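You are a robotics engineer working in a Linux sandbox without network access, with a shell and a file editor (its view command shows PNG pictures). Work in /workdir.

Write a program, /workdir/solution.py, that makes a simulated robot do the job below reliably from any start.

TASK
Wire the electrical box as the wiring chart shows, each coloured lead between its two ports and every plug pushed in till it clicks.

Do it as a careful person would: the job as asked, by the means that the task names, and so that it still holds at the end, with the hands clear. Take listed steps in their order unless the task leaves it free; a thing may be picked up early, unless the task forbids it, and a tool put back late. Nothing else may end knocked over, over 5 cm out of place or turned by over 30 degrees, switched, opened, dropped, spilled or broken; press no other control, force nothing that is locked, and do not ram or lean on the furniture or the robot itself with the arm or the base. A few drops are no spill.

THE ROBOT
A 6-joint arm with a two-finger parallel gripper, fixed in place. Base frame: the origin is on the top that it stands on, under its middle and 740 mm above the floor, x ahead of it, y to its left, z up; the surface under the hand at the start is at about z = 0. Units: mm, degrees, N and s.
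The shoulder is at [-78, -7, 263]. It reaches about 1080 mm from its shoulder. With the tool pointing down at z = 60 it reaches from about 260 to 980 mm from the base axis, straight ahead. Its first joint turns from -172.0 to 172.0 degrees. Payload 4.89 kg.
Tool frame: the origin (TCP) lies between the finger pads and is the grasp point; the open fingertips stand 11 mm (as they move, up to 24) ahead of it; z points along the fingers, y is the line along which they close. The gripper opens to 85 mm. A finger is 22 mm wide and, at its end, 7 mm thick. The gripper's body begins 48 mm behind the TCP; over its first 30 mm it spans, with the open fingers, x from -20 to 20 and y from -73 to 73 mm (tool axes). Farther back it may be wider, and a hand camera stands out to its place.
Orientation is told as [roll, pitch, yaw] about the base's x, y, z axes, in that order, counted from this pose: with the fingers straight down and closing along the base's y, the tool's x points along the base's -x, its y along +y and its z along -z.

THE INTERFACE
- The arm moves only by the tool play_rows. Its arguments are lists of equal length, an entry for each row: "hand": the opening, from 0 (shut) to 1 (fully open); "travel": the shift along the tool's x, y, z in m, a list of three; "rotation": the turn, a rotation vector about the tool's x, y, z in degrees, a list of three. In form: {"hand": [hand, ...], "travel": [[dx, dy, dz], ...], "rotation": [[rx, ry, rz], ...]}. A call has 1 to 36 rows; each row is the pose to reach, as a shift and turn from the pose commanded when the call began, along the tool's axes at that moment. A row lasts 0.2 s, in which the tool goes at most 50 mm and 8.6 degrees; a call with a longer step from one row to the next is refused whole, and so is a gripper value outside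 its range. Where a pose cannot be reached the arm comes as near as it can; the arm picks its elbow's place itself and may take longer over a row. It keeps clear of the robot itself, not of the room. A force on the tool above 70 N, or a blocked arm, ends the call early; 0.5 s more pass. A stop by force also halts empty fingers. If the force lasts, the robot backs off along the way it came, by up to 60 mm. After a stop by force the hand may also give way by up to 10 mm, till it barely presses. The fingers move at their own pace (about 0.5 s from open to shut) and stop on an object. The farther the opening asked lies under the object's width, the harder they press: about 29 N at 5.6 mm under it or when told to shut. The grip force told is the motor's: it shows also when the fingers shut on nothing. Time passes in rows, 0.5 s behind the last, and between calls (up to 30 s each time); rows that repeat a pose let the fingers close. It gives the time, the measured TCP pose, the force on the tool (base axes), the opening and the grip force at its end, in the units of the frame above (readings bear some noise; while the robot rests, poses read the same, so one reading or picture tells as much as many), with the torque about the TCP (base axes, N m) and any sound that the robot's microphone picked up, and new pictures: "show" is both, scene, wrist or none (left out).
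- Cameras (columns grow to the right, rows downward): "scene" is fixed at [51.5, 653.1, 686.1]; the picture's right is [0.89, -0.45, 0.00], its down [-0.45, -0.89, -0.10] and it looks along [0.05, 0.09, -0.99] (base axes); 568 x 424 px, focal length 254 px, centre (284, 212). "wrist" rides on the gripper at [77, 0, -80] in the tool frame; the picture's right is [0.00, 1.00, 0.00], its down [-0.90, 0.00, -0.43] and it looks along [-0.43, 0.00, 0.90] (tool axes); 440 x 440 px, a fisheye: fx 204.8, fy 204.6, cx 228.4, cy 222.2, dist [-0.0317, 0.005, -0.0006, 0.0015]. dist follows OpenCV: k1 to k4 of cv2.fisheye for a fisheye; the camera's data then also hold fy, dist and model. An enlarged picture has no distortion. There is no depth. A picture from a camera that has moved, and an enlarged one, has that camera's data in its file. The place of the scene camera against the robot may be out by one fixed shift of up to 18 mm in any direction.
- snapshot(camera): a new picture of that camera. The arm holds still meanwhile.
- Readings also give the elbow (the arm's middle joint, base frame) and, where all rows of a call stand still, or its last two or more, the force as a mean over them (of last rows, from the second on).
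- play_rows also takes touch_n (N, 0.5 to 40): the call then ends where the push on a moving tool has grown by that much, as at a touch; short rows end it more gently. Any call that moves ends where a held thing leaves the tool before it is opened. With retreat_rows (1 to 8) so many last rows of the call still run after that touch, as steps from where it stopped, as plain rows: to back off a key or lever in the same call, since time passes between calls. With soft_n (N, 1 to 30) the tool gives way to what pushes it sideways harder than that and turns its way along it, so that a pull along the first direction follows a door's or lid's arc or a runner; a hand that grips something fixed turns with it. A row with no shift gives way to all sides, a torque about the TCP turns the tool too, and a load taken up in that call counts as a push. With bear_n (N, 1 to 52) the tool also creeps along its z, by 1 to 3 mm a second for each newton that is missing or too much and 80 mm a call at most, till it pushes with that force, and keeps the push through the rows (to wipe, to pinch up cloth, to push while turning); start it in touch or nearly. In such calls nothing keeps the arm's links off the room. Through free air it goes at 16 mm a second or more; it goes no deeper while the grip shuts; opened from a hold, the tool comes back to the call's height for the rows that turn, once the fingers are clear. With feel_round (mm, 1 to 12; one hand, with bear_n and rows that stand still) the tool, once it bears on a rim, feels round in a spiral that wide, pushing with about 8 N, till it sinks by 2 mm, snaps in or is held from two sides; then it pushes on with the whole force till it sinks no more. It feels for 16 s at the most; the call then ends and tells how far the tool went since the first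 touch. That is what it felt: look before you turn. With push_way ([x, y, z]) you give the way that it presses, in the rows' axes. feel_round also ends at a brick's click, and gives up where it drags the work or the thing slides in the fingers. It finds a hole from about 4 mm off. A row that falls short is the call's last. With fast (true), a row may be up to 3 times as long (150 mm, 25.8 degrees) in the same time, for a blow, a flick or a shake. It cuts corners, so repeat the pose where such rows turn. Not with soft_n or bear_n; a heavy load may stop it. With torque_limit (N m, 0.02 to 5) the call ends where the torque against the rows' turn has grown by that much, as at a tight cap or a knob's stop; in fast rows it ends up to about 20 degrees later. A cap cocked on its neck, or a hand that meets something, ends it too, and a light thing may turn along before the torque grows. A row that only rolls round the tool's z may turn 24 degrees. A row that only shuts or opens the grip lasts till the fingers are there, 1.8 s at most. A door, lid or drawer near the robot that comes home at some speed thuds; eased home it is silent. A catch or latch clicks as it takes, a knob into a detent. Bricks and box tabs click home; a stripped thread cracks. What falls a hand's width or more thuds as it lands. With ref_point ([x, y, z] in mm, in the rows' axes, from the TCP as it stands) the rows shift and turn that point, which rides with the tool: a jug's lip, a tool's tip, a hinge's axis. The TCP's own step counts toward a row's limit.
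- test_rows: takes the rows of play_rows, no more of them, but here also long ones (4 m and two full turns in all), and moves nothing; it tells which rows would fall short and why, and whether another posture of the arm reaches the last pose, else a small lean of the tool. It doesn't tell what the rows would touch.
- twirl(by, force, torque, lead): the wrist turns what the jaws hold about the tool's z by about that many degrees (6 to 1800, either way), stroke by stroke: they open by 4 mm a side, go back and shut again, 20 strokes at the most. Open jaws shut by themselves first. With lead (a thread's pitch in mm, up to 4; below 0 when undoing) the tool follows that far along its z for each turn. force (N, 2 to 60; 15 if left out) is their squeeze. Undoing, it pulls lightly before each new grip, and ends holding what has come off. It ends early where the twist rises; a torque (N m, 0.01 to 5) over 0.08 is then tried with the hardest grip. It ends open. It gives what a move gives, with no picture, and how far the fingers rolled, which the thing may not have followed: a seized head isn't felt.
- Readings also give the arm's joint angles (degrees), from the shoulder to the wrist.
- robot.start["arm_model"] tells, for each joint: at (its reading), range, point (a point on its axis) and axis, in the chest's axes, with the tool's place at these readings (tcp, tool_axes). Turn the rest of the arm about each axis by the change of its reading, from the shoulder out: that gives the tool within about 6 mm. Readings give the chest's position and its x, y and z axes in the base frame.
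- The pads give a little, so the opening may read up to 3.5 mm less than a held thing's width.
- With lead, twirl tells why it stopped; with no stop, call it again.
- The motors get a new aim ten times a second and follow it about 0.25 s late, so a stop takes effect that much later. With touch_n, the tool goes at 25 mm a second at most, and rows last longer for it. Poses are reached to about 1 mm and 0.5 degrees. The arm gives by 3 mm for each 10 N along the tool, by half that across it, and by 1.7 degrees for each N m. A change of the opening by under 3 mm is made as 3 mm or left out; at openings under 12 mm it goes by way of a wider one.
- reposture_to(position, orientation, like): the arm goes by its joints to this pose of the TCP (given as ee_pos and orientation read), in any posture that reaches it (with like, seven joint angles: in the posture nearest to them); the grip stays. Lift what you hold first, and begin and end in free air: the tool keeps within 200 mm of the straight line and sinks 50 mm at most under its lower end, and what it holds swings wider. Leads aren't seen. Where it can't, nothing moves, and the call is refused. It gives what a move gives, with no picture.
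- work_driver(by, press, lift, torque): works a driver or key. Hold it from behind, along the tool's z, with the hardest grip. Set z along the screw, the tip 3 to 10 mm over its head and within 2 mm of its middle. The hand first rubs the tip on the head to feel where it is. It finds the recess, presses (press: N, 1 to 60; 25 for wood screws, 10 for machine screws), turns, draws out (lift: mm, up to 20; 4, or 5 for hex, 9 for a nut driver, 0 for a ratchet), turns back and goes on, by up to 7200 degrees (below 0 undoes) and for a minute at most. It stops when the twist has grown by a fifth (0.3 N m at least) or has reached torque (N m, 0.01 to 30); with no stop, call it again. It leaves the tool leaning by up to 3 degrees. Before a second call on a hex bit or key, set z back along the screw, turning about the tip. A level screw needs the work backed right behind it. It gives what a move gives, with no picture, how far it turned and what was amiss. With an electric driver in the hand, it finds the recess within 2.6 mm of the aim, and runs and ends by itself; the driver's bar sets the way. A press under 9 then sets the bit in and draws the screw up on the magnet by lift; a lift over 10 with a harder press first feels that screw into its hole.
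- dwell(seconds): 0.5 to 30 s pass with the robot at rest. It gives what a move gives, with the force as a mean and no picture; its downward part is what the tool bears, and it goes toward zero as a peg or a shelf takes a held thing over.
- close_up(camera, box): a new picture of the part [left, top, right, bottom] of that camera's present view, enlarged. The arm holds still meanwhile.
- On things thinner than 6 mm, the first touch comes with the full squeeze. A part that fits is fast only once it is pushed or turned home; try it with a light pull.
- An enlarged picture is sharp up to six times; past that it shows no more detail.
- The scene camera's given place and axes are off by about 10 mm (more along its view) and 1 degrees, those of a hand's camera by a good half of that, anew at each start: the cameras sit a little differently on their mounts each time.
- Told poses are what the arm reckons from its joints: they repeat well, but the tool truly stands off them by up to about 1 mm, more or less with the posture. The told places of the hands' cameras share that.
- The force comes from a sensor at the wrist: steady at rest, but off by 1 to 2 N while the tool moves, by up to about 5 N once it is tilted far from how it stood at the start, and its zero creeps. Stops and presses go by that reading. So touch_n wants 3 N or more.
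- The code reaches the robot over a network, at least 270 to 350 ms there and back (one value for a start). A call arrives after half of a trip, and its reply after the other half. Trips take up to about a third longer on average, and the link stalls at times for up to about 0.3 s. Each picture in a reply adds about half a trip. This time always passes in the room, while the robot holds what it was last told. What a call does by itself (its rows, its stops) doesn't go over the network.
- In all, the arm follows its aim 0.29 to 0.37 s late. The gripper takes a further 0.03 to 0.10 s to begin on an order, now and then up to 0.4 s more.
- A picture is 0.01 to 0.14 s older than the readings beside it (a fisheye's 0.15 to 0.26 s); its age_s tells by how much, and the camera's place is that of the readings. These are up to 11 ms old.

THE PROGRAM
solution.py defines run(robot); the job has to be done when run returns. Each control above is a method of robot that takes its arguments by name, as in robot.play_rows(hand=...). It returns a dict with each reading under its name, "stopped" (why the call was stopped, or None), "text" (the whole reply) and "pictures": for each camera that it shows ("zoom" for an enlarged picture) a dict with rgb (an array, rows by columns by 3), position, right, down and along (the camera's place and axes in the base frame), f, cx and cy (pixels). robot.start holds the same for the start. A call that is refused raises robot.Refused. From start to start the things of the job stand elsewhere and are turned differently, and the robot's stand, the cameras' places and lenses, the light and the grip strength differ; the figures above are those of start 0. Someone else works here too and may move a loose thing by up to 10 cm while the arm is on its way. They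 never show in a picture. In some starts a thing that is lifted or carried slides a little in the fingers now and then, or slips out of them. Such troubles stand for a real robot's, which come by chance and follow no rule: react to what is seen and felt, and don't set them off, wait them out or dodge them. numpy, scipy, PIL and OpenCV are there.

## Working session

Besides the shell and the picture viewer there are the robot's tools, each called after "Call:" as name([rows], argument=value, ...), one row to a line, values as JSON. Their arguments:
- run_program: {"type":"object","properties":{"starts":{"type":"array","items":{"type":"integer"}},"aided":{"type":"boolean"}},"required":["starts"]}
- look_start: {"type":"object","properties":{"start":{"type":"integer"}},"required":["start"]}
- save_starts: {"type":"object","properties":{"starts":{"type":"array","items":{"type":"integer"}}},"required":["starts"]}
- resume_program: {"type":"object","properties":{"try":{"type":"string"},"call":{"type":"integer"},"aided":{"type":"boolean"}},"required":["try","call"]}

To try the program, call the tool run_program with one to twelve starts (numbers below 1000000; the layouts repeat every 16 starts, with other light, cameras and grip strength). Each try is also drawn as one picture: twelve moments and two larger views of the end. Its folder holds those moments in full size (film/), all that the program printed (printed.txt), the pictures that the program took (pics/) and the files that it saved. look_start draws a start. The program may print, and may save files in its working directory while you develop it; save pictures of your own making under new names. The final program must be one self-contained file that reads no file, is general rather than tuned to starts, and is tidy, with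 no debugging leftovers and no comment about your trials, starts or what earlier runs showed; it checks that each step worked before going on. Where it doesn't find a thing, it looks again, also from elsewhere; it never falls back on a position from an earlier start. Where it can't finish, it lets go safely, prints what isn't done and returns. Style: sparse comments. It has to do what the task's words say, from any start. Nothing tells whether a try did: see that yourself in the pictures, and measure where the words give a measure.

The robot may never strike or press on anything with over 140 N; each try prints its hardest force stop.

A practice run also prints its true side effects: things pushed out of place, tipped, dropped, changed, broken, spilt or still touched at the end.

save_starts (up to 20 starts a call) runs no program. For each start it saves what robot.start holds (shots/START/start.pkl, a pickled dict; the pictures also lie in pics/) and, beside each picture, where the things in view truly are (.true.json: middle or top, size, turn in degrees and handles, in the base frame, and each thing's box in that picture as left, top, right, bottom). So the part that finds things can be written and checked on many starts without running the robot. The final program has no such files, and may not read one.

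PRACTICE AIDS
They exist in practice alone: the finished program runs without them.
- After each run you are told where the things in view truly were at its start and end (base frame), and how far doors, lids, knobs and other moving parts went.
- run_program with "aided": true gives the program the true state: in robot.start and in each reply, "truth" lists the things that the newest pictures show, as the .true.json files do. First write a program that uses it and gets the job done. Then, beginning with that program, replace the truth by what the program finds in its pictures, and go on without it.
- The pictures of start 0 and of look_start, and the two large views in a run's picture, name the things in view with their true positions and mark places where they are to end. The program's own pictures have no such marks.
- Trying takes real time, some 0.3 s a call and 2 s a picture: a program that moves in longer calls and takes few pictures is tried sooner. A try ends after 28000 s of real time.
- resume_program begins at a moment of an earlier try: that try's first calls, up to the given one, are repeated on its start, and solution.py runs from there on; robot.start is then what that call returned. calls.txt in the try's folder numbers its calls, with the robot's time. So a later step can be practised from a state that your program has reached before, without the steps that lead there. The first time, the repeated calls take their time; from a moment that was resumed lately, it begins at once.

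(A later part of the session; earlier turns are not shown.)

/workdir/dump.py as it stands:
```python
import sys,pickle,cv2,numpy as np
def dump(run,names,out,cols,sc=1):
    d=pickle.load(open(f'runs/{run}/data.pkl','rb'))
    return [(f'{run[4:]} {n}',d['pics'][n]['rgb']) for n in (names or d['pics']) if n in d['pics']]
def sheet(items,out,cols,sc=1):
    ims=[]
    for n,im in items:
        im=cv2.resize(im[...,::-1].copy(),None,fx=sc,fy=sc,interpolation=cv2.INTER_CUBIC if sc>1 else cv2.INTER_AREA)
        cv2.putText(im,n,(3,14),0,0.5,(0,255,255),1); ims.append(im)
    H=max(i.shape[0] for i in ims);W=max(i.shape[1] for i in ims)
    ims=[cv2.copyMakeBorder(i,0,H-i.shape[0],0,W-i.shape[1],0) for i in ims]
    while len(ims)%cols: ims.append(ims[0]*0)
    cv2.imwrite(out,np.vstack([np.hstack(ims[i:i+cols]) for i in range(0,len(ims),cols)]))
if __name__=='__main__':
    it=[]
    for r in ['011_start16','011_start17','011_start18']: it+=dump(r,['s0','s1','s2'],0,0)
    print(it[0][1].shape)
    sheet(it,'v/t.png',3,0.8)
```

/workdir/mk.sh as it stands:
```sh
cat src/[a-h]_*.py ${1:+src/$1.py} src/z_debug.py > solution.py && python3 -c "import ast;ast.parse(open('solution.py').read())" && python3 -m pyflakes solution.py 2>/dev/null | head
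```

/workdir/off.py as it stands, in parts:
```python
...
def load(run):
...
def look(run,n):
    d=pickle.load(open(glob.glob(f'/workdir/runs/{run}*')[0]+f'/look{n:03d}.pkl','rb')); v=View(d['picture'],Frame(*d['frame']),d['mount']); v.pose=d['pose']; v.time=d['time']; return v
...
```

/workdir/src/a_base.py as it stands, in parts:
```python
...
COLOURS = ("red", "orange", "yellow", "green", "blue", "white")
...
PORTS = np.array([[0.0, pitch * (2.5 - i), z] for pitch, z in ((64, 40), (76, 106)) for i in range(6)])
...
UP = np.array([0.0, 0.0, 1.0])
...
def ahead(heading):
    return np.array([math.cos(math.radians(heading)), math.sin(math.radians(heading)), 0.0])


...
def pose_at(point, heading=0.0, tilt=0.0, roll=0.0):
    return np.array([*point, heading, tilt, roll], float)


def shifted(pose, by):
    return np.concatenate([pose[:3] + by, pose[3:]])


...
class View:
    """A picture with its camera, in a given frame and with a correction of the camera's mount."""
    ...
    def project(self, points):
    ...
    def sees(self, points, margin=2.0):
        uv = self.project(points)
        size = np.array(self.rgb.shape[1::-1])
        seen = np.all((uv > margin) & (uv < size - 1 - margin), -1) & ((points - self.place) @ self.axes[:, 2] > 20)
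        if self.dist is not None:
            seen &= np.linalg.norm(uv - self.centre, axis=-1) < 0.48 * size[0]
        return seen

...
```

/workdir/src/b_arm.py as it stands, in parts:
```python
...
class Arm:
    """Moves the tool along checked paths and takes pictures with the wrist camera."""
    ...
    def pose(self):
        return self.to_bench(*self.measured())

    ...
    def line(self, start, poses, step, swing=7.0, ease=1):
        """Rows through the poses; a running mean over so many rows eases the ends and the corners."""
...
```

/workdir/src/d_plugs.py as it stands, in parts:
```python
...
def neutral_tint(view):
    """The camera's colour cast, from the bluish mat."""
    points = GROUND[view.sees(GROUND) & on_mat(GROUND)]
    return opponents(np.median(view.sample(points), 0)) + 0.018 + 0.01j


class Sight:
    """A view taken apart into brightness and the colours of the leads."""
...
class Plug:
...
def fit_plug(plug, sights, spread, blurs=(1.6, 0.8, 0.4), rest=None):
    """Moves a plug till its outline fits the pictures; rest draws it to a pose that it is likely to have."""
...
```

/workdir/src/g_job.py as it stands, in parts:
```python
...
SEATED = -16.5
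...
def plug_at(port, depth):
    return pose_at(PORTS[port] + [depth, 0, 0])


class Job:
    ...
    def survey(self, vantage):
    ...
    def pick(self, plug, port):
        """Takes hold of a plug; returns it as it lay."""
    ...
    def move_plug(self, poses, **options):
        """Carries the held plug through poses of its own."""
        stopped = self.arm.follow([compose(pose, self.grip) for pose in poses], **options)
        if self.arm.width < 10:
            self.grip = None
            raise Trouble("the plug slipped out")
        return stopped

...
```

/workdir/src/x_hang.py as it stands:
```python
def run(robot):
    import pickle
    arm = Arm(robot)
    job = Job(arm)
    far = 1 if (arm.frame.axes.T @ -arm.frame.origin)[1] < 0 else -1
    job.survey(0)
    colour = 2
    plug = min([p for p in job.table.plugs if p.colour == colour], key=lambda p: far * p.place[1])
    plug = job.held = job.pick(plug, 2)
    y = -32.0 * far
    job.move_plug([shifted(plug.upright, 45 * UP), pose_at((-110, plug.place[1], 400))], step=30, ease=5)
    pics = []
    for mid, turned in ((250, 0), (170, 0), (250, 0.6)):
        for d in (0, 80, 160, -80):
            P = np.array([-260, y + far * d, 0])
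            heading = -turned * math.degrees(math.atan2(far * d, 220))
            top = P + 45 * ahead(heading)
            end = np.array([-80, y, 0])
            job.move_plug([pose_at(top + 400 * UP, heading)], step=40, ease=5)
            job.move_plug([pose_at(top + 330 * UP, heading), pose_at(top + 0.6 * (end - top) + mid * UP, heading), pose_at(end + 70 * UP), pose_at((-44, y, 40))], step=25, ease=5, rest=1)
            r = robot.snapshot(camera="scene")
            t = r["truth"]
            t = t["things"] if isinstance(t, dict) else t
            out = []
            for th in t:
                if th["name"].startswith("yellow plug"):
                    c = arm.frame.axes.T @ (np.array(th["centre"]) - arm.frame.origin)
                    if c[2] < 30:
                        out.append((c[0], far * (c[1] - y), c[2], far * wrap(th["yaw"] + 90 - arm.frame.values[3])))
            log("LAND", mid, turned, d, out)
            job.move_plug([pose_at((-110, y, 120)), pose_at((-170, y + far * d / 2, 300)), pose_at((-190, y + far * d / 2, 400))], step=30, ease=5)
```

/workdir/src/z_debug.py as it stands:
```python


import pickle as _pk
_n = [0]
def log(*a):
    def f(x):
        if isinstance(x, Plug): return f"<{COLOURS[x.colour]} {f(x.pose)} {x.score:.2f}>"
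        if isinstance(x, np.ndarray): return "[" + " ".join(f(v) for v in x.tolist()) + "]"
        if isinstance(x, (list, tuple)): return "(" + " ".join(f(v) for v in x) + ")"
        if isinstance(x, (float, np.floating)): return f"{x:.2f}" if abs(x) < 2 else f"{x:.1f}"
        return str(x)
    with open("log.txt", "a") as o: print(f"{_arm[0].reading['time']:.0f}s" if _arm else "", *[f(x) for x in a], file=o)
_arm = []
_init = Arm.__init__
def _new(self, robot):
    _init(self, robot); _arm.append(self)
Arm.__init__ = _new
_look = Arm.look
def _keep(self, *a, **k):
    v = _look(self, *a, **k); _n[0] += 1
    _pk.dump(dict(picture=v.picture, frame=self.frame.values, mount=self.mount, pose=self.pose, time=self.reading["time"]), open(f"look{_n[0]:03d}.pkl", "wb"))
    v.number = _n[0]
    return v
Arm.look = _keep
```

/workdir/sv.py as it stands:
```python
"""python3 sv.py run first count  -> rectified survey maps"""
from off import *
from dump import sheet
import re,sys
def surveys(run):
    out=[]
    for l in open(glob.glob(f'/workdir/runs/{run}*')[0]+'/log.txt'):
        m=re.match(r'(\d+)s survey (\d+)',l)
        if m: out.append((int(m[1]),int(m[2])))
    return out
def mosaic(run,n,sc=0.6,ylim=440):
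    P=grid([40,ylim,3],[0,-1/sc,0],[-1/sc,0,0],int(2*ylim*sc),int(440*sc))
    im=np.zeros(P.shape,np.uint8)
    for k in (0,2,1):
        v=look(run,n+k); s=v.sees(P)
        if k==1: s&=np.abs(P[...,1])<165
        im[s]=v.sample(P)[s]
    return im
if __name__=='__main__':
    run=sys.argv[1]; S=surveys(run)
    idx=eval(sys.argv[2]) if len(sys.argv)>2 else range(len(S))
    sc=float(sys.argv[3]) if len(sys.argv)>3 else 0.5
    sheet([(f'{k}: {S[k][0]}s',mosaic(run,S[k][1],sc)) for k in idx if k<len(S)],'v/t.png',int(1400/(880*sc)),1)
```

Call:
run_program(starts=[18,22,21,25], aided=true)

```text
start 18: the program ran to its end; ended at 220 s after 85 calls; force stops 0; side effects: eb yellow lead b is still touched; picture: runs/017_start18/film.png
truly, at the start (base frame, mm): green lead middle [941.0, -114.0, 3.0]; green plug middle [997.0, -206.0, 7.0], turned -163.0 degrees; green plug middle [947.0, -221.0, 7.0], turned -163.0 degrees; red lead middle [839.0, -72.0, 3.0]; red plug middle [896.0, -162.0, 7.0], turned -162.0 degrees; red plug middle [847.0, -178.0, 7.0], turned -162.0 degrees; orange lead middle [745.0, -70.0, 3.0]; orange plug middle [791.0, -167.0, 7.0], turned -168.0 degrees; orange plug middle [740.0, -177.0, 7.0], turned -168.0 degrees; yellow lead middle [567.0, -74.0, 3.0]; yellow plug middle [593.0, -178.0, 7.0], turned 180.0 degrees; yellow plug middle [541.0, -178.0, 7.0], turned 180.0 degrees; blue lead middle [321.0, -71.0, 3.0]; blue plug middle [354.0, -173.0, 7.0], turned -176.0 degrees; blue plug middle [302.0, -177.0, 7.0], turned -176.0 degrees; white lead middle [233.0, -126.0, 3.0]
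truly, at the end (base frame, mm): green lead middle [941.0, -114.0, 3.0]; green plug middle [997.0, -206.0, 7.0], turned -163.0 degrees; green plug middle [947.0, -221.0, 7.0], turned -163.0 degrees; red lead middle [839.0, -72.0, 3.0]; red plug middle [896.0, -162.0, 7.0], turned -162.0 degrees; red plug middle [847.0, -178.0, 7.0], turned -162.0 degrees; orange lead middle [741.0, -72.0, 3.0]; orange plug middle [791.0, -167.0, 7.0], turned -168.0 degrees; orange plug middle [740.0, -178.0, 7.0], turned -162.0 degrees; yellow lead middle [527.0, 9.0, 267.0]; yellow plug middle [561.0, -29.0, 97.0], turned -1.0 degrees; yellow plug middle [528.0, -35.0, 399.0], turned -180.0 degrees; blue lead middle [321.0, -71.0, 3.0]; blue plug middle [354.0, -173.0, 7.0], turned -176.0 degrees; blue plug middle [302.0, -177.0, 7.0], turned -176.0 degrees; white lead middle [233.0, -126.0, 3.0]

start 22: the program ran to its end; ended at 221 s after 85 calls; force stops 0; side effects: eb yellow lead a is still touched; picture: runs/017_start22/film.png
truly, at the start (base frame, mm): green lead middle [309.0, 60.0, 3.0]; green plug middle [318.0, 167.0, 7.0], turned -19.0 degrees; green plug middle [367.0, 150.0, 7.0], turned -19.0 degrees; red lead middle [494.0, -37.0, 3.0]; red plug middle [425.0, 46.0, 7.0], turned 26.0 degrees; red plug middle [472.0, 68.0, 7.0], turned 26.0 degrees; orange lead middle [582.0, 17.0, 3.0]; orange plug middle [592.0, 123.0, 7.0], turned -19.0 degrees; orange plug middle [641.0, 106.0, 7.0], turned -19.0 degrees; yellow lead middle [741.0, -22.0, 3.0]; yellow plug middle [704.0, 78.0, 7.0], turned 6.0 degrees; yellow plug middle [755.0, 84.0, 7.0], turned 6.0 degrees; blue lead middle [889.0, -39.0, 3.0]; blue plug middle [825.0, 47.0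, 7.0], turned 23.0 degrees; blue plug middle [873.0, 67.0, 7.0], turned 23.0 degrees; white lead middle [888.0, 58.0, 4.0]
truly, at the end (base frame, mm): green lead middle [309.0, 60.0, 3.0]; green plug middle [318.0, 167.0, 7.0], turned -19.0 degrees; green plug middle [367.0, 150.0, 7.0], turned -19.0 degrees; red lead middle [496.0, -35.0, 3.0]; red plug middle [425.0, 46.0, 7.0], turned 26.0 degrees; red plug middle [472.0, 68.0, 7.0], turned 27.0 degrees; orange lead middle [583.0, 16.0, 3.0]; orange plug middle [592.0, 123.0, 7.0], turned -19.0 degrees; orange plug middle [641.0, 106.0, 7.0], turned -19.0 degrees; yellow lead middle [563.0, -55.0, 264.0]; yellow plug middle [577.0, -17.0, 399.0], turned 0.0 degrees; yellow plug middle [572.0, -14.0, 90.0], turned -171.0 degrees; blue lead middle [889.0, -39.0, 3.0]; blue plug middle [825.0, 47.0, 7.0], turned 23.0 degrees; blue plug middle [873.0, 67.0, 7.0], turned 23.0 degrees; white lead middle [888.0, 58.0, 4.0]

start 21: the program ran to its end; ended at 221 s after 85 calls; force stops 0; side effects: eb yellow lead b is still touched; picture: runs/017_start21/film.png
truly, at the start (base frame, mm): green lead middle [978.0, -83.0, 3.0]; green plug middle [1014.0, -184.0, 7.0], turned -175.0 degrees; green plug middle [962.0, -189.0, 7.0], turned -175.0 degrees; red lead middle [776.0, -67.0, 3.0]; red plug middle [810.0, -143.0, 7.0], turned -145.0 degrees; red plug middle [767.0, -173.0, 7.0], turned -145.0 degrees; orange lead middle [723.0, 7.0, 3.0]; orange plug middle [760.0, -93.0, 7.0], turned -173.0 degrees; orange plug middle [709.0, -99.0, 7.0], turned -173.0 degrees; yellow lead middle [571.0, 2.0, 3.0]; yellow plug middle [649.0, -71.0, 7.0], turned -147.0 degrees; yellow plug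 middle [605.0, -99.0, 7.0], turned -147.0 degrees; blue lead middle [427.0, 21.0, 3.0]; blue plug middle [477.0, -65.0, 7.0], turned -170.0 degrees; blue plug middle [428.0, -94.0, 7.0], turned -170.0 degrees; white lead middle [408.0, 20.0, 6.0]
truly, at the end (base frame, mm): green lead middle [978.0, -83.0, 3.0]; green plug middle [1014.0, -184.0, 7.0], turned -175.0 degrees; green plug middle [962.0, -189.0, 7.0], turned -175.0 degrees; red lead middle [776.0, -67.0, 3.0]; red plug middle [810.0, -143.0, 7.0], turned -145.0 degrees; red plug middle [767.0, -173.0, 7.0], turned -145.0 degrees; orange lead middle [723.0, 6.0, 3.0]; orange plug middle [760.0, -94.0, 7.0], turned -173.0 degrees; orange plug middle [710.0, -100.0, 7.0], turned -177.0 degrees; yellow lead middle [564.0, 4.0, 264.0]; yellow plug middle [575.0, -43.0, 93.0], turned -5.0 degrees; yellow plug middle [578.0, -33.0, 398.0], turned -180.0 degrees; blue lead middle [427.0, 21.0, 3.0]; blue plug middle [477.0, -65.0, 7.0], turned -170.0 degrees; blue plug middle [428.0, -94.0, 7.0], turned -170.0 degrees; white lead middle [408.0, 20.0, 6.0]

start 25: the program ran to its end; ended at 211 s after 85 calls; force stops 0; side effects: eb yellow lead b is still touched; picture: runs/017_start25/film.png
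truly, at the start (base frame, mm): green lead middle [581.0, 489.0, 3.0]; green plug middle [662.0, 422.0, 7.0], turned -139.0 degrees; green plug middle [623.0, 388.0, 7.0], turned -139.0 degrees; red lead middle [476.0, 576.0, 3.0]; red plug middle [534.0, 485.0, 7.0], turned -162.0 degrees; red plug middle [484.0, 469.0, 7.0], turned -162.0 degrees; orange lead middle [418.0, 374.0, 3.0]; orange plug middle [525.0, 368.0, 7.0], turned -107.0 degrees; orange plug middle [509.0, 319.0, 7.0], turned -107.0 degrees; yellow lead middle [330.0, 229.0, 3.0]; yellow plug middle [407.0, 155.0, 7.0], turned -148.0 degrees; yellow plug middle [363.0, 127.0, 7.0], turned -148.0 degrees; blue lead middle [406.0, 278.0, 3.0]; blue plug middle [509.0, 247.0, 7.0], turned -121.0 degrees; blue plug middle [482.0, 202.0, 7.0], turned -121.0 degrees; white lead middle [118.0, 280.0, 2.0]
truly, at the end (base frame, mm): green lead middle [581.0, 489.0, 3.0]; green plug middle [662.0, 422.0, 7.0], turned -139.0 degrees; green plug middle [623.0, 388.0, 7.0], turned -139.0 degrees; red lead middle [476.0, 576.0, 3.0]; red plug middle [534.0, 485.0, 7.0], turned -162.0 degrees; red plug middle [484.0, 469.0, 7.0], turned -162.0 degrees; orange lead middle [417.0, 372.0, 3.0]; orange plug middle [525.0, 368.0, 7.0], turned -106.0 degrees; orange plug middle [510.0, 318.0, 7.0], turned -104.0 degrees; yellow lead middle [317.0, 321.0, 267.0]; yellow plug middle [346.0, 284.0, 95.0], turned 36.0 degrees; yellow plug middle [362.0, 315.0, 398.0], turned -135.0 degrees; blue lead middle [409.0, 282.0, 3.0]; blue plug middle [510.0, 246.0, 7.0], turned -125.0 degrees; blue plug middle [482.0, 202.0, 7.0], turned -124.0 degrees; white lead middle [118.0, 280.0, 2.0]
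```

```bash
cd /workdir; for r in runs/017*; do echo $r; grep LAND $r/log.txt | cut -d' ' -f3- > /tmp/$(basename $r).txt; done; paste /tmp/017*.txt | expand -t 44
```

```text
runs/017_start18
runs/017_start21
runs/017_start22
runs/017_start25
250 0 0 ((-303.9 -51.8 6.6 50.0))           250 0 0 ((-66.7 -45.3 6.6 -50.0))           250 0 0 ((-377.9 -7.0 -40.9 180.0))         250 0 0 ()
250 0 80 ((-134.8 115.1 6.6 56.0))          250 0 80 ((-303.6 71.8 6.6 124.0))          250 0 80 ((-267.9 91.0 6.1 110.0))          250 0 80 ((-224.0 59.6 10.3 91.0))
250 0 160 ((-371.8 88.2 -21.4 177.0))       250 0 160 ((-271.6 158.8 6.6 106.0))        250 0 160 ((-239.9 148.0 6.1 93.0))         250 0 160 ((-226.1 119.7 6.3 98.0))
250 0 -80 ((-129.8 114.1 6.6 52.0))         250 0 -80 ((-300.7 -8.2 6.6 143.0))         250 0 -80 ((-376.9 27.0 -38.9 175.0))       250 0 -80 ((-331.5 3.1 6.3 145.0))
170 0 0 ((-225.9 -55.8 8.6 -170.0))         170 0 0 ((-176.6 66.8 8.6 56.0))            170 0 0 ((-328.9 33.0 6.1 146.0))           170 0 0 ((-326.5 50.5 6.3 132.0))
170 0 80 ((-239.7 191.2 6.6 105.0))         170 0 80 ((-274.6 92.8 10.6 164.0))         170 0 80 ((-374.9 57.0 -33.9 171.0))        170 0 80 ((-248.7 116.9 6.3 100.0))
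170 0 160 ((-214.8 153.2 9.6 90.0))         170 0 160 ((-250.6 148.8 10.6 -177.0))      170 0 160 ((-295.9 159.0 6.1 120.0))        170 0 160 ((-261.4 142.3 6.3 105.0))
170 0 -80 ((-271.9 -89.8 6.6 70.0))         170 0 -80 ((-257.7 -80.2 8.6 110.0))        170 0 -80 ((-223.9 -84.0 13.1 168.0))       170 0 -80 ((-234.7 -98.1 8.3 114.0))
250 0.60 0 ((-264.8 80.2 6.6 115.0))        250 0.60 0 ((-282.7 29.8 6.6 132.0))        250 0.60 0 ((-225.9 183.0 6.1 91.0))        250 0.60 0 ((-251.6 -41.5 8.3 -167.0))
250 0.60 80 ((-225.8 157.2 6.6 97.0))       250 0.60 80 ((-235.6 61.8 8.6 112.0))       250 0.60 80 ((-247.9 95.0 6.1 105.0))       250 0.60 80 ((-258.6 121.1 6.3 103.0))
250 0.60 160 ((-231.8 140.2 6.6 97.0))      250 0.60 160 ((-249.6 149.8 10.6 177.0))    250 0.60 160 ((-240.9 168.0 6.1 95.0))      250 0.60 160 ((-227.5 129.6 6.3 93.0))
250 0.60 -80 ((-261.9 -95.8 6.6 29.0))      250 0.60 -80 ((-315.7 -7.2 6.6 146.0))      250 0.60 -80 ((-375.9 52.0 -34.9 168.0))    250 0.60 -80 ((-312.4 13.7 6.3 135.0))
```

```bash
cd /workdir && python3 - <<'E'
s=open('src/x_hang.py').read()
a=s.index("    for mid, turned in"); b=s.index("            r = robot.snapshot")
s=s[:a]+'''    for mid, turned in ((170, 0), (230, 0), (120, 0), (170, 30)):
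        for d in (60, 110, 160, 110):
            P = np.array([-240, y + far * d, 0])
            heading = turned * far
            top = P + 45 * ahead(heading)
            job.move_plug([pose_at(top + 400 * UP, heading)], step=40, ease=5)
            job.move_plug([pose_at(top + 290 * UP, heading), pose_at((-195, y, mid)), pose_at((-100, y, 70)), pose_at((-44, y, 40))], step=25, ease=5, rest=1)
'''+s[b:]
s=s.replace('th["name"].startswith("yellow plug")','th["name"].startswith(COLOURS[colour] + " plug")').replace("colour = 2","colour = (2, 4, 1)[int(abs(arm.frame.values[0])) % 3]")
open('src/x_hang.py','w').write(s)
E
sh mk.sh x_hang
```

```text
(no output)
```

Call:
run_program(starts=[18,22,21,16], aided=true)

```text
start 18: the program ran to its end; ended at 277 s after 101 calls; force stops 0; side effects: eb orange lead b is still touched; picture: runs/018_start18/film.png
truly, at the start (base frame, mm): green lead middle [941.0, -114.0, 3.0]; green plug middle [997.0, -206.0, 7.0], turned -163.0 degrees; green plug middle [947.0, -221.0, 7.0], turned -163.0 degrees; red lead middle [839.0, -72.0, 3.0]; red plug middle [896.0, -162.0, 7.0], turned -162.0 degrees; red plug middle [847.0, -178.0, 7.0], turned -162.0 degrees; orange lead middle [745.0, -70.0, 3.0]; orange plug middle [791.0, -167.0, 7.0], turned -168.0 degrees; orange plug middle [740.0, -177.0, 7.0], turned -168.0 degrees; yellow lead middle [567.0, -74.0, 3.0]; yellow plug middle [593.0, -178.0, 7.0], turned 180.0 degrees; yellow plug middle [541.0, -178.0, 7.0], turned 180.0 degrees; blue lead middle [321.0, -71.0, 3.0]; blue plug middle [354.0, -173.0, 7.0], turned -176.0 degrees; blue plug middle [302.0, -177.0, 7.0], turned -176.0 degrees; white lead middle [233.0, -126.0, 3.0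]
truly, at the end (base frame, mm): green lead middle [941.0, -114.0, 3.0]; green plug middle [997.0, -206.0, 7.0], turned -163.0 degrees; green plug middle [947.0, -221.0, 7.0], turned -163.0 degrees; red lead middle [839.0, -72.0, 3.0]; red plug middle [896.0, -162.0, 7.0], turned -162.0 degrees; red plug middle [847.0, -178.0, 7.0], turned -162.0 degrees; orange lead middle [619.0, 18.0, 262.0]; orange plug middle [639.0, -3.0, 85.0], turned -9.0 degrees; orange plug middle [624.0, -32.0, 398.0], turned -180.0 degrees; yellow lead middle [567.0, -74.0, 3.0]; yellow plug middle [593.0, -178.0, 7.0], turned 180.0 degrees; yellow plug middle [541.0, -178.0, 7.0], turned 180.0 degrees; blue lead middle [321.0, -71.0, 3.0]; blue plug middle [354.0, -173.0, 7.0], turned -176.0 degrees; blue plug middle [302.0, -177.0, 7.0], turned -176.0 degrees; white lead middle [233.0, -126.0, 3.0]

start 22: the program ran to its end; ended at 277 s after 101 calls; force stops 0; side effects: eb blue lead a is still touched; picture: runs/018_start22/film.png
truly, at the start (base frame, mm): green lead middle [309.0, 60.0, 3.0]; green plug middle [318.0, 167.0, 7.0], turned -19.0 degrees; green plug middle [367.0, 150.0, 7.0], turned -19.0 degrees; red lead middle [494.0, -37.0, 3.0]; red plug middle [425.0, 46.0, 7.0], turned 26.0 degrees; red plug middle [472.0, 68.0, 7.0], turned 26.0 degrees; orange lead middle [582.0, 17.0, 3.0]; orange plug middle [592.0, 123.0, 7.0], turned -19.0 degrees; orange plug middle [641.0, 106.0, 7.0], turned -19.0 degrees; yellow lead middle [741.0, -22.0, 3.0]; yellow plug middle [704.0, 78.0, 7.0], turned 6.0 degrees; yellow plug middle [755.0, 84.0, 7.0], turned 6.0 degrees; blue lead middle [889.0, -39.0, 3.0]; blue plug middle [825.0, 47.0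, 7.0], turned 23.0 degrees; blue plug middle [873.0, 67.0, 7.0], turned 23.0 degrees; white lead middle [888.0, 58.0, 4.0]
truly, at the end (base frame, mm): green lead middle [309.0, 60.0, 3.0]; green plug middle [318.0, 167.0, 7.0], turned -19.0 degrees; green plug middle [367.0, 150.0, 7.0], turned -19.0 degrees; red lead middle [494.0, -37.0, 3.0]; red plug middle [425.0, 46.0, 7.0], turned 26.0 degrees; red plug middle [472.0, 68.0, 7.0], turned 26.0 degrees; orange lead middle [582.0, 17.0, 3.0]; orange plug middle [592.0, 123.0, 7.0], turned -19.0 degrees; orange plug middle [641.0, 106.0, 7.0], turned -19.0 degrees; yellow lead middle [736.0, -21.0, 3.0]; yellow plug middle [704.0, 79.0, 7.0], turned 3.0 degrees; yellow plug middle [755.0, 86.0, 7.0], turned 3.0 degrees; blue lead middle [658.0, -80.0, 261.0]; blue plug middle [673.0, -17.0, 399.0], turned 0.0 degrees; blue plug middle [662.0, -75.0, 79.0], turned -169.0 degrees; white lead middle [835.0, 75.0, 3.0]

start 21: the program ran to its end; ended at 277 s after 101 calls; force stops 0; side effects: eb orange lead b is still touched; picture: runs/018_start21/film.png
truly, at the start (base frame, mm): green lead middle [978.0, -83.0, 3.0]; green plug middle [1014.0, -184.0, 7.0], turned -175.0 degrees; green plug middle [962.0, -189.0, 7.0], turned -175.0 degrees; red lead middle [776.0, -67.0, 3.0]; red plug middle [810.0, -143.0, 7.0], turned -145.0 degrees; red plug middle [767.0, -173.0, 7.0], turned -145.0 degrees; orange lead middle [723.0, 7.0, 3.0]; orange plug middle [760.0, -93.0, 7.0], turned -173.0 degrees; orange plug middle [709.0, -99.0, 7.0], turned -173.0 degrees; yellow lead middle [571.0, 2.0, 3.0]; yellow plug middle [649.0, -71.0, 7.0], turned -147.0 degrees; yellow plug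 middle [605.0, -99.0, 7.0], turned -147.0 degrees; blue lead middle [427.0, 21.0, 3.0]; blue plug middle [477.0, -65.0, 7.0], turned -170.0 degrees; blue plug middle [428.0, -94.0, 7.0], turned -170.0 degrees; white lead middle [408.0, 20.0, 6.0]
truly, at the end (base frame, mm): green lead middle [978.0, -83.0, 3.0]; green plug middle [1014.0, -184.0, 7.0], turned -175.0 degrees; green plug middle [962.0, -189.0, 7.0], turned -175.0 degrees; red lead middle [779.0, -66.0, 3.0]; red plug middle [811.0, -145.0, 7.0], turned -149.0 degrees; red plug middle [768.0, -171.0, 7.0], turned -145.0 degrees; orange lead middle [657.0, 22.0, 248.0]; orange plug middle [662.0, 11.0, 69.0], turned -14.0 degrees; orange plug middle [674.0, -34.0, 392.0], turned -180.0 degrees; yellow lead middle [563.0, -4.0, 3.0]; yellow plug middle [629.0, -86.0, 7.0], turned -152.0 degrees; yellow plug middle [605.0, -99.0, 7.0], turned -145.0 degrees; blue lead middle [427.0, 21.0, 3.0]; blue plug middle [477.0, -65.0, 7.0], turned -170.0 degrees; blue plug middle [428.0, -94.0, 7.0], turned -170.0 degrees; white lead middle [408.0, 20.0, 6.0]

start 16: the program ran to its end; ended at 270 s after 101 calls; force stops 0; side effects: eb yellow lead b is still touched; picture: runs/018_start16/film.png
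truly, at the start (base frame, mm): green lead middle [96.0, 807.0, 3.0]; green plug middle [192.0, 818.0, 7.0], turned -82.0 degrees; green plug middle [199.0, 766.0, 7.0], turned -82.0 degrees; red lead middle [-41.0, 712.0, 3.0]; red plug middle [39.0, 783.0, 7.0], turned -62.0 degrees; red plug middle [63.0, 737.0, 7.0], turned -62.0 degrees; orange lead middle [72.0, 682.0, 3.0]; orange plug middle [174.0, 715.0, 7.0], turned -86.0 degrees; orange plug middle [178.0, 663.0, 7.0], turned -86.0 degrees; yellow lead middle [83.0, 548.0, 3.0]; yellow plug middle [189.0, 553.0, 7.0], turned -102.0 degrees; yellow plug middle [179.0, 502.0, 7.0], turned -102.0 degrees; blue lead middle [32.0, 446.0, 3.0]; blue plug middle [139.0, 457.0, 7.0], turned -98.0 degrees; blue plug middle [131.0, 406.0, 7.0], turned -98.0 degrees; white lead middle [-32.0, 356.0, 3.0]
truly, at the end (base frame, mm): green lead middle [96.0, 807.0, 3.0]; green plug middle [192.0, 818.0, 7.0], turned -82.0 degrees; green plug middle [199.0, 766.0, 7.0], turned -82.0 degrees; red lead middle [-37.0, 707.0, 3.0]; red plug middle [39.0, 783.0, 7.0], turned -62.0 degrees; red plug middle [64.0, 737.0, 7.0], turned -58.0 degrees; orange lead middle [72.0, 683.0, 3.0]; orange plug middle [174.0, 715.0, 7.0], turned -86.0 degrees; orange plug middle [178.0, 663.0, 7.0], turned -86.0 degrees; yellow lead middle [-30.0, 614.0, 266.0]; yellow plug middle [-25.0, 630.0, 88.0], turned 79.0 degrees; yellow plug middle [34.0, 624.0, 399.0], turned -90.0 degrees; blue lead middle [36.0, 443.0, 3.0]; blue plug middle [144.0, 432.0, 7.0], turned -107.0 degrees; blue plug middle [131.0, 406.0, 7.0], turned -98.0 degrees; white lead middle [-32.0, 356.0, 3.0]
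```

```bash
cd /workdir; for r in runs/018*; do echo $r; grep grasp $r/log.txt | cut -c1-100; grep LAND $r/log.txt | cut -d' ' -f3- > /tmp/$(basename $r).txt; done; paste /tmp/018*.txt | expand -t 44
```

```text
runs/018_start16
49s grasp 15 <yellow [-45.1 -97.5 6.5 -11.5 0.92 0.01] 0.55> 0.58 0.08 (0 35 0) -1.50 1.50
runs/018_start18
52s grasp 15 <orange [-47.4 139.2 7.2 11.8 0.49 0.01] 0.57> 0.57 0.07 (0 35 0) -1.50 1.50
runs/018_start21
53s grasp 15 <orange [-124.9 58.4 6.9 6.8 0.35 -0.60] 0.53> 0.50 0.07 (0 35 0) -1.50 1.50
runs/018_start22
53s grasp 15 <blue [-126.4 -177.0 6.7 22.7 0.96 0.17] 0.41> 0.43 0.55 (0 35 0) -1.50 5.2
170 0 60 ((-211.1 88.7 9.3 80.1))           170 0 60 ((-376.8 14.9 -39.2 177.0))        170 0 60 ((-249.6 115.0 6.6 96.0))          170 0 60 ((-236.9 95.0 9.3 90.0))
170 0 110 ((-271.1 133.7 8.3 90.1))         170 0 110 ((-376.8 22.9 -38.2 175.0))       170 0 110 ((-276.6 144.0 6.6 108.0))        170 0 110 ((-241.9 97.0 9.3 92.0))
170 0 160 ((-265.2 165.7 10.3 107.1))       170 0 160 ((-299.8 135.9 6.8 120.0))        170 0 160 ((-254.6 148.0 6.6 98.0))         170 0 160 ((-199.9 157.0 10.3 79.0))
170 0 110 ((-280.0 70.7 8.3 79.1))          170 0 110 ((-252.8 104.9 6.8 97.0))         170 0 110 ((-221.6 119.0 6.6 84.0))         170 0 110 ((-263.9 106.9 8.3 89.0))
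230 0 60 ((-266.0 76.7 8.3 98.1))           230 0 60 ((-239.8 102.9 6.8 92.0))          230 0 60 ((-137.6 146.9 6.6 48.0))          230 0 60 ((-262.9 108.0 8.3 97.0))
230 0 110 ((-274.1 123.7 8.3 100.1))        230 0 110 ((-236.8 135.9 6.8 91.0))         230 0 110 ((-235.6 133.0 6.6 89.0))         230 0 110 ((-268.9 145.9 6.3 101.0))
230 0 160 ((-254.1 164.7 10.3 100.1))       230 0 160 ((-376.8 20.9 -38.2 176.0))       230 0 160 ((-241.6 157.0 6.6 92.0))         230 0 160 ((-255.9 156.0 8.3 89.0))
230 0 110 ((-261.1 103.7 10.3 105.1))       230 0 110 ((-283.8 84.9 6.8 111.0))         230 0 110 ((-259.6 117.0 6.6 98.0))         230 0 110 ((-245.9 95.0 9.3 93.0))
120 0 60 ((-277.0 73.7 8.3 67.1))           120 0 60 ((-237.8 114.9 6.8 90.0))          120 0 60 ((-376.7 16.1 -39.4 165.0))        120 0 60 ((-260.9 90.0 8.3 61.0))
120 0 110 ((-268.1 127.7 6.3 103.1))        120 0 110 ((-248.8 140.9 6.8 95.0))         120 0 110 ((-299.6 136.1 6.6 114.0))        120 0 110 ((-260.9 130.0 9.3 102.0))
120 0 160 ((-289.2 169.6 10.3 165.1))       120 0 160 ((-275.9 172.9 6.8 112.0))        120 0 160 ((-261.6 168.0 6.6 102.0))        120 0 160 ((-262.9 189.0 6.3 92.0))
120 0 110 ((-271.1 127.7 6.3 105.1))        120 0 110 ((-376.8 11.9 -39.2 175.0))       120 0 110 ((-263.6 135.0 6.6 96.0))         120 0 110 ((-260.9 90.0 8.3 28.0))
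170 30 60 ((-250.1 88.7 8.3 78.1))          170 30 60 ((-245.8 103.9 6.8 93.0))         170 30 60 ((-200.6 118.0 6.6 70.0))         170 30 60 ((-258.9 118.0 9.3 98.0))
170 30 110 ((-269.1 82.7 10.3 71.1))        170 30 110 ((-269.8 102.9 6.8 104.0))       170 30 110 ((-242.6 113.0 6.6 89.0))        170 30 110 ((-251.9 104.0 9.3 93.0))
170 30 160 ((-248.1 130.7 9.3 75.1))        170 30 160 ((-247.9 154.9 6.8 96.0))        170 30 160 ((-235.6 155.0 6.6 86.0))        170 30 160 ((-256.9 161.0 6.3 83.0))
170 30 110 ((-270.1 81.7 10.3 71.1))        170 30 110 ((-376.8 22.9 -38.2 174.0))      170 30 110 ((-265.6 111.0 6.6 98.0))        170 30 110 ((-264.9 111.9 8.3 86.0))
```

```bash
cd /workdir && cat > src/x_hang2.py <<'E'


def run(robot):
    import pickle
    arm = Arm(robot)
    job = Job(arm)
    scene = View(robot.start["pictures"]["scene"], arm.frame)
    far = 1
    job.survey(0)
    colour = 1
    plug = min([p for p in job.table.plugs if p.colour == colour], key=lambda p: far * p.place[1])
    plug = job.held = job.pick(plug, 2)
    y = -32.0 * far
    job.move_plug([shifted(plug.upright, 45 * UP), pose_at((-110, plug.place[1], 400))], step=30, ease=5)
    pics = []
    def shot(name):
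        uv = scene.project(np.array([[x, y + dy, z] for x in (-400, -60) for dy in (-60, 160) for z in (0, 200)]))
        lo, hi = uv.min(0), uv.max(0)
        c, h = (lo + hi) / 2, (hi - lo).max() / 2
        r = robot.close_up(camera="scene", box=[int(c[0] - h), int(c[1] - h), int(c[0] + h), int(c[1] + h)])
        pics.append((name, r["pictures"]["zoom"]["rgb"]))
        pickle.dump(pics, open("pics.pkl", "wb"))
    for d in (60, 110, 160, 110):
        P = np.array([-240, y + far * d, 0])
        top = P + 45 * ahead(0)
        job.move_plug([pose_at(top + 400 * UP)], step=40, ease=5)
        rows = arm.line(pose_at(top + 400 * UP), [pose_at(top + 290 * UP), pose_at((-195, y, 170)), pose_at((-100, y, 70)), pose_at((-44, y, 40))], 25, ease=5)
        for k in (5, 7, 9, 11, 13, 15, len(rows) - 1):
            job.move_plug([rows[k]], step=25)
            shot(f"{d} {rows[k][:3].round().astype(int)}")
        job.move_plug([pose_at((-110, y, 120)), pose_at((-170, y + far * d / 2, 300)), pose_at((-190, y + far * d / 2, 400))], step=30, ease=5)
E
sh mk.sh x_hang2
```

```text
(no output)
```

Call:
run_program(starts=[18])

```text
start 18: the program ran to its end; ended at 151 s after 101 calls; force stops 0; side effects: eb orange lead b is still touched; picture: runs/019_start18/film.png
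truly, at the start (base frame, mm): green lead middle [941.0, -114.0, 3.0]; green plug middle [997.0, -206.0, 7.0], turned -163.0 degrees; green plug middle [947.0, -221.0, 7.0], turned -163.0 degrees; red lead middle [839.0, -72.0, 3.0]; red plug middle [896.0, -162.0, 7.0], turned -162.0 degrees; red plug middle [847.0, -178.0, 7.0], turned -162.0 degrees; orange lead middle [745.0, -70.0, 3.0]; orange plug middle [791.0, -167.0, 7.0], turned -168.0 degrees; orange plug middle [740.0, -177.0, 7.0], turned -168.0 degrees; yellow lead middle [567.0, -74.0, 3.0]; yellow plug middle [593.0, -178.0, 7.0], turned 180.0 degrees; yellow plug middle [541.0, -178.0, 7.0], turned 180.0 degrees; blue lead middle [321.0, -71.0, 3.0]; blue plug middle [354.0, -173.0, 7.0], turned -176.0 degrees; blue plug middle [302.0, -177.0, 7.0], turned -176.0 degrees; white lead middle [233.0, -126.0, 3.0]
truly, at the end (base frame, mm): green lead middle [941.0, -114.0, 3.0]; green plug middle [997.0, -206.0, 7.0], turned -163.0 degrees; green plug middle [947.0, -221.0, 7.0], turned -163.0 degrees; red lead middle [839.0, -72.0, 3.0]; red plug middle [896.0, -162.0, 7.0], turned -162.0 degrees; red plug middle [847.0, -178.0, 7.0], turned -162.0 degrees; orange lead middle [589.0, 28.0, 269.0]; orange plug middle [567.0, 23.0, 91.0], turned -4.0 degrees; orange plug middle [623.0, -33.0, 400.0], turned 180.0 degrees; yellow lead middle [566.0, -74.0, 3.0]; yellow plug middle [593.0, -178.0, 7.0], turned 180.0 degrees; yellow plug middle [541.0, -178.0, 7.0], turned 180.0 degrees; blue lead middle [321.0, -71.0, 3.0]; blue plug middle [354.0, -173.0, 7.0], turned -176.0 degrees; blue plug middle [302.0, -177.0, 7.0], turned -176.0 degrees; white lead middle [233.0, -126.0, 3.0]
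```

```bash
cd /workdir; python3 - <<'E'
import pickle
from dump import sheet
p=pickle.load(open('runs/019_start18/pics.pkl','rb'))
sheet([(n,a[:, 72:-72]) for n,a in p],'v/t.png',7,200/424)
E
```

```text
(no output)
```

View /workdir/v/t.png

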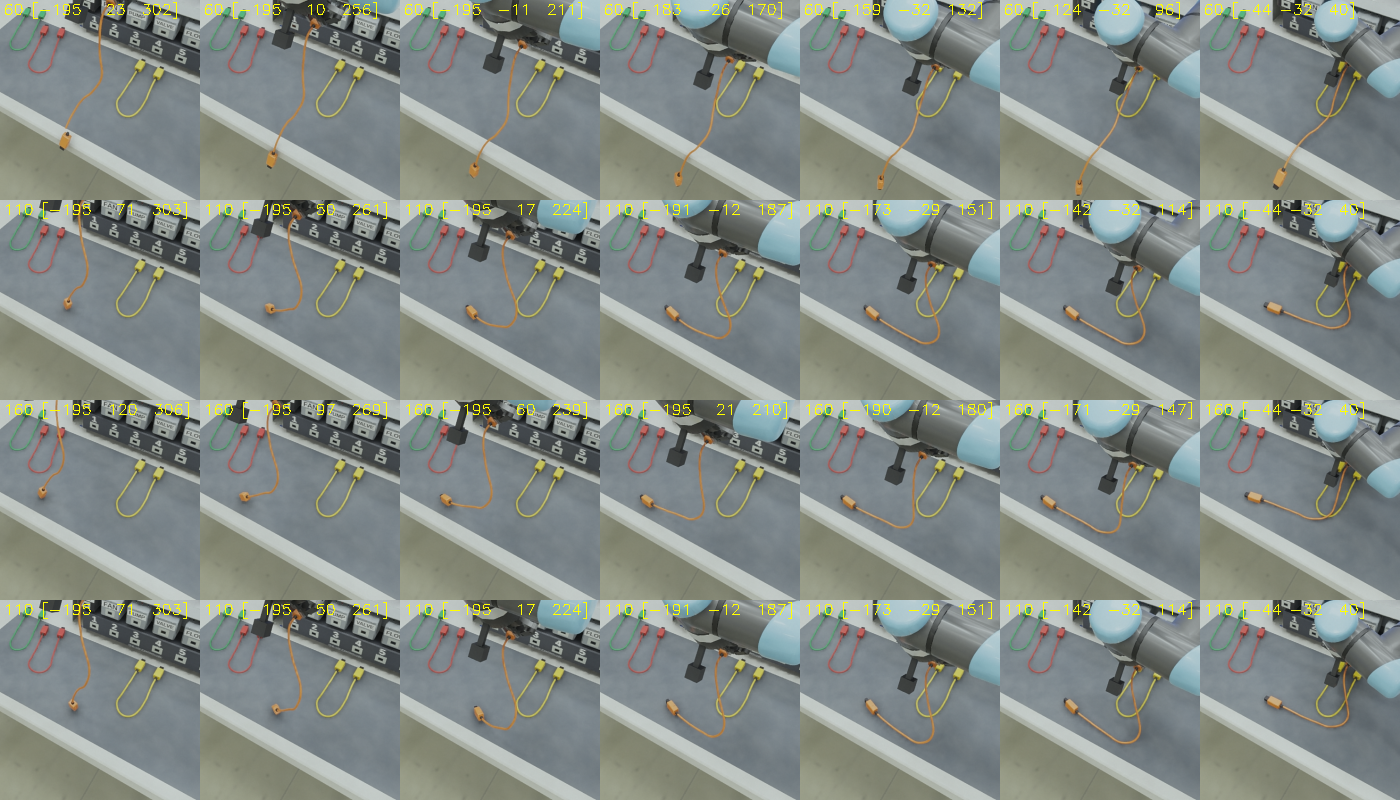

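```bash
cd /workdir && cat > t6.py <<'E'
from off import *
from sv import surveys
from dump import sheet
from t2 import draw
import re
W=np.array([1,6,4,11,0,8,5,9,3,7,2,10]).reshape(6,2)
col={p:c for c in range(6) for p in W[c]}
items=[]
for run in ('015_start16','015_start18'):
    seat={}
    for l in open(f'runs/{run}/log.txt'):
        m=re.match(r'(\d+)s seated \d+ (\d+)',l)
        if m: seat[int(m[2])]=int(m[1])
    tint=neutral_tint(look(run,surveys(run)[0][1]+1))
    for t,n in surveys(run)[8:24:3]:
        S=Sight(look(run,n+1),tint); im=S.view.rgb.copy(); o=[]
        for p in range(12):
            if seat.get(p,1e9)<t and S.view.sees(PORTS[p]):
                h=Plug(col[p],plug_at(p,SEATED))
                f=fit_plug(h,[S],(2.5,0.4,0,0,0,0),(1.5,0.7))
                o.append(f'{p}:{f.pose[0]-SEATED:4.1f}/{f.score:.2f}')
        print(run[4:],t,*o)
    items.append((run,im))
sheet(items,'v/t.png',2,1.5)
E
python3 t6.py
```

```text
start16 405 0: 1.8/0.42 1: 1.9/0.46 2: 1.0/0.42 3: 1.8/0.45 4: 1.6/0.42 5: 1.4/0.46
start16 503 0: 2.2/0.41 1: 2.0/0.43 2: 1.2/0.43 3: 1.9/0.45 4: 1.6/0.42 5: 1.7/0.47
start16 654 0: 1.3/0.41 1:-0.3/0.43 2: 0.9/0.42 3: 1.5/0.42 4: 1.5/0.42 5: 1.2/0.46 9: 1.4/0.45
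start16 744 0: 1.1/0.39 1:-0.1/0.44 2: 0.9/0.42 3: 1.6/0.42 4: 1.3/0.42 5: 1.0/0.45 9: 1.4/0.44
start16 844 0: 0.9/0.39 1:-0.5/0.42 2: 1.0/0.43 3: 1.5/0.42 4: 1.1/0.43 5: 1.0/0.45 9: 1.4/0.45 11: 1.4/0.44
start16 925 0: 1.4/0.39 1:-0.3/0.42 2: 1.0/0.44 3: 1.2/0.42 4: 1.0/0.42 5: 1.3/0.44 9: 1.0/0.42 10: 1.2/0.54 11: 1.4/0.42
start18 406 0: 1.3/0.46 1: 1.2/0.50 3: 1.1/0.49 4: 1.2/0.48 5: 1.0/0.49
start18 536 0: 1.4/0.46 1: 1.4/0.51 2: 0.8/0.47 3: 1.1/0.45 4: 1.5/0.48 5: 1.2/0.49 9: 1.6/0.48
start18 669 0: 1.0/0.47 1: 1.1/0.51 2: 0.7/0.46 3: 0.8/0.47 4: 0.9/0.49 5: 0.9/0.49 7: 0.9/0.44 8: 1.1/0.44 9: 1.3/0.47 10: 0.7/0.56
start18 775 0: 1.3/0.47 1: 1.3/0.52 2: 0.4/0.45 3: 1.4/0.46 4: 1.1/0.49 5: 1.2/0.49 7: 1.1/0.44 8: 1.5/0.43 9: 1.0/0.45 10: 0.5/0.55 11: 1.3/0.48
start18 827 0: 1.2/0.46 1: 1.0/0.51 2: 0.4/0.45 3: 1.1/0.46 4: 1.1/0.49 5: 1.2/0.49 7: 0.9/0.43 8: 1.4/0.43 9: 0.9/0.47 10: 0.4/0.56 11: 1.3/0.49
start18 870 0: 1.0/0.46 1: 0.9/0.52 2: 0.1/0.46 3: 1.3/0.47 4: 0.8/0.49 5: 1.1/0.49 7: 0.7/0.43 8: 1.1/0.43 9: 0.6/0.45 10: 0.2/0.56 11: 1.1/0.49
```

View /workdir/v/t.png

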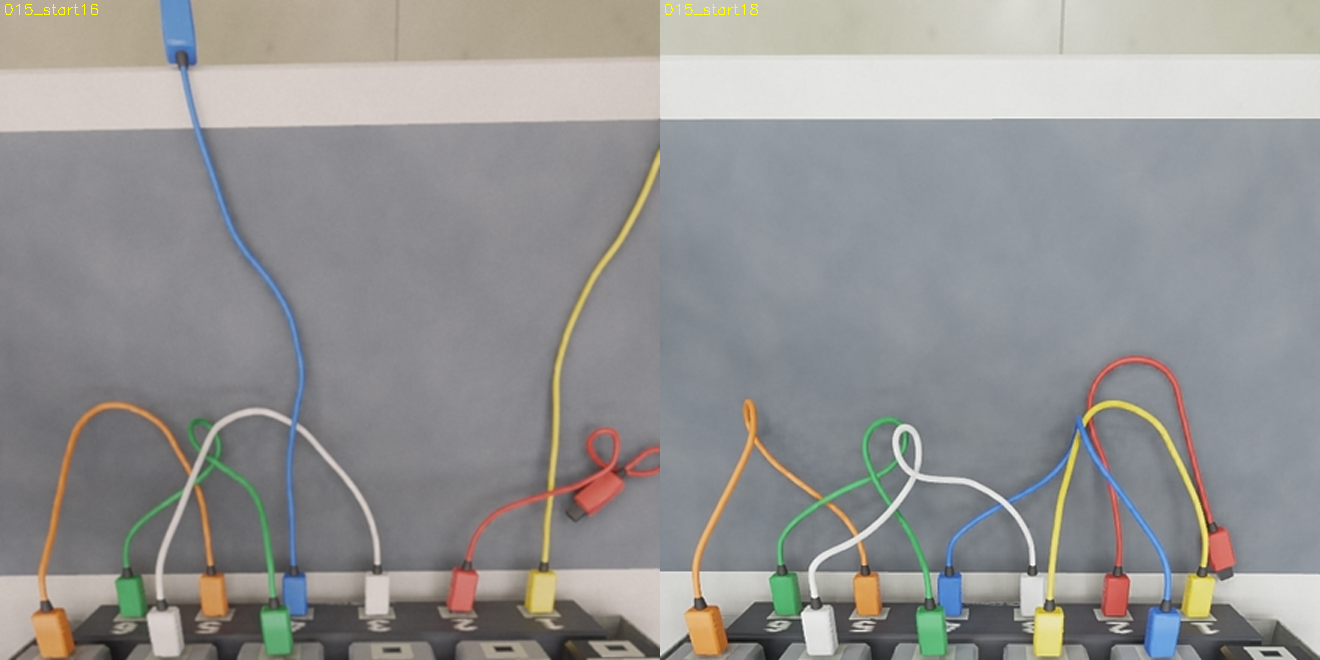

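```bash
cd /workdir && grep -E -B1 "did not close" runs/015_start16/log.txt | grep width | head -8 | cut -c1-100; awk '$1+0>=598 && $1+0<=648' runs/015_start16/log.txt | cut -c1-200; python3 - <<'E'
from off import *
from dump import sheet
run='015_start16'
sheet([(str(n),look(run,n).rgb) for n in (72,73,77,78,95,96,97,98,102,103,130,131)],'v/t.png',4,0.75)
E
```

```text
470s width 0.00 [-0.69 1.09 3.4 0.25 0.05 0.00] [1.00 1.54 8.8]
494s width 14.0 [-0.11 0.13 0.51 -0.14 0.30 0.16] [-0.43 0.14 2.0]
700s width 0.00 [-0.47 -0.05 0.13 -0.13 -0.01 -0.29] [1.53 0.08 3.1]
899s width 0.00 [0.21 2.3 8.9 0.15 -0.16 0.17] [1.07 1.05 13.8]
992s width 0.00 [1.73 2.7 5.9 -0.19 -0.20 0.62] [2.4 3.3 10.2]
1015s width 0.00 [-0.19 0.04 0.75 -0.35 -0.36 0.00] [-0.54 0.44 4.5]
1040s width 0.00 [0.20 0.82 -0.27 -0.10 -0.20 -0.09] [-0.69 0.12 2.5]
1081s width 0.00 [1.31 2.2 7.6 -0.00 -0.31 0.61] [2.6 3.7 11.4]
598s grasp 95 <red [-154.2 66.1 11.4 -12.3 -7.0 19.9] 0.48> 0.51 0.84 (0 35 0) -1.50 5.2
604s width 19.2 [0.23 -0.09 0.64 -0.33 0.26 -0.35] [0.32 1.33 4.1]
604s carry [-152.9 67.6 36.4 -12.3 -7.0 0.00] [-146.9 75.1 101.4 -12.3 -7.0 0.00] [-120.0 190.0 146.0 0.00 0.00 0.00] [-79.0 190.0 121.0 0.00 0.00 0.00] [-44.0 190.0 106.0 0.00 0.00 0.00]
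608s held 96 [-0.20 0.50 -3.7 0.28 0.12 3.6] (0.25 0.26 0.28) 18.9
610s held 97 [3.3 0.28 -1.18 2.6 1.45 4.1] (0.27 0.30 0.27) 18.9
618s push stopped in row 10: the force on the tool changed by as much as was asked; the commanded pose now lies on the row's line, as far along as the tool got -24.1 [-1.20 1.00 2.7] 
621s held 98 [0.09 -0.14 -0.58 -0.78 -2.9 1.39] (0.34 0.35 0.33) 18.9
626s push stopped in row 10: the force on the tool changed by as much as was asked; the commanded pose now lies on the row's line, as far along as the tool got -23.8 [-0.40 0.30 2.1] 
629s held 99 [0.02 -0.01 0.17 -0.13 1.15 0.49] (0.33 0.34 0.34) 18.9
637s push stopped in row 10: the force on the tool changed by as much as was asked; the commanded pose now lies on the row's line, as far along as the tool got -23.7 [-0.80 0.70 1.10] 
640s held 100 [0.07 0.07 0.49 0.17 -0.13 0.83] (0.35 0.34 0.35) 18.9
647s TROUBLE the plug slipped out
```

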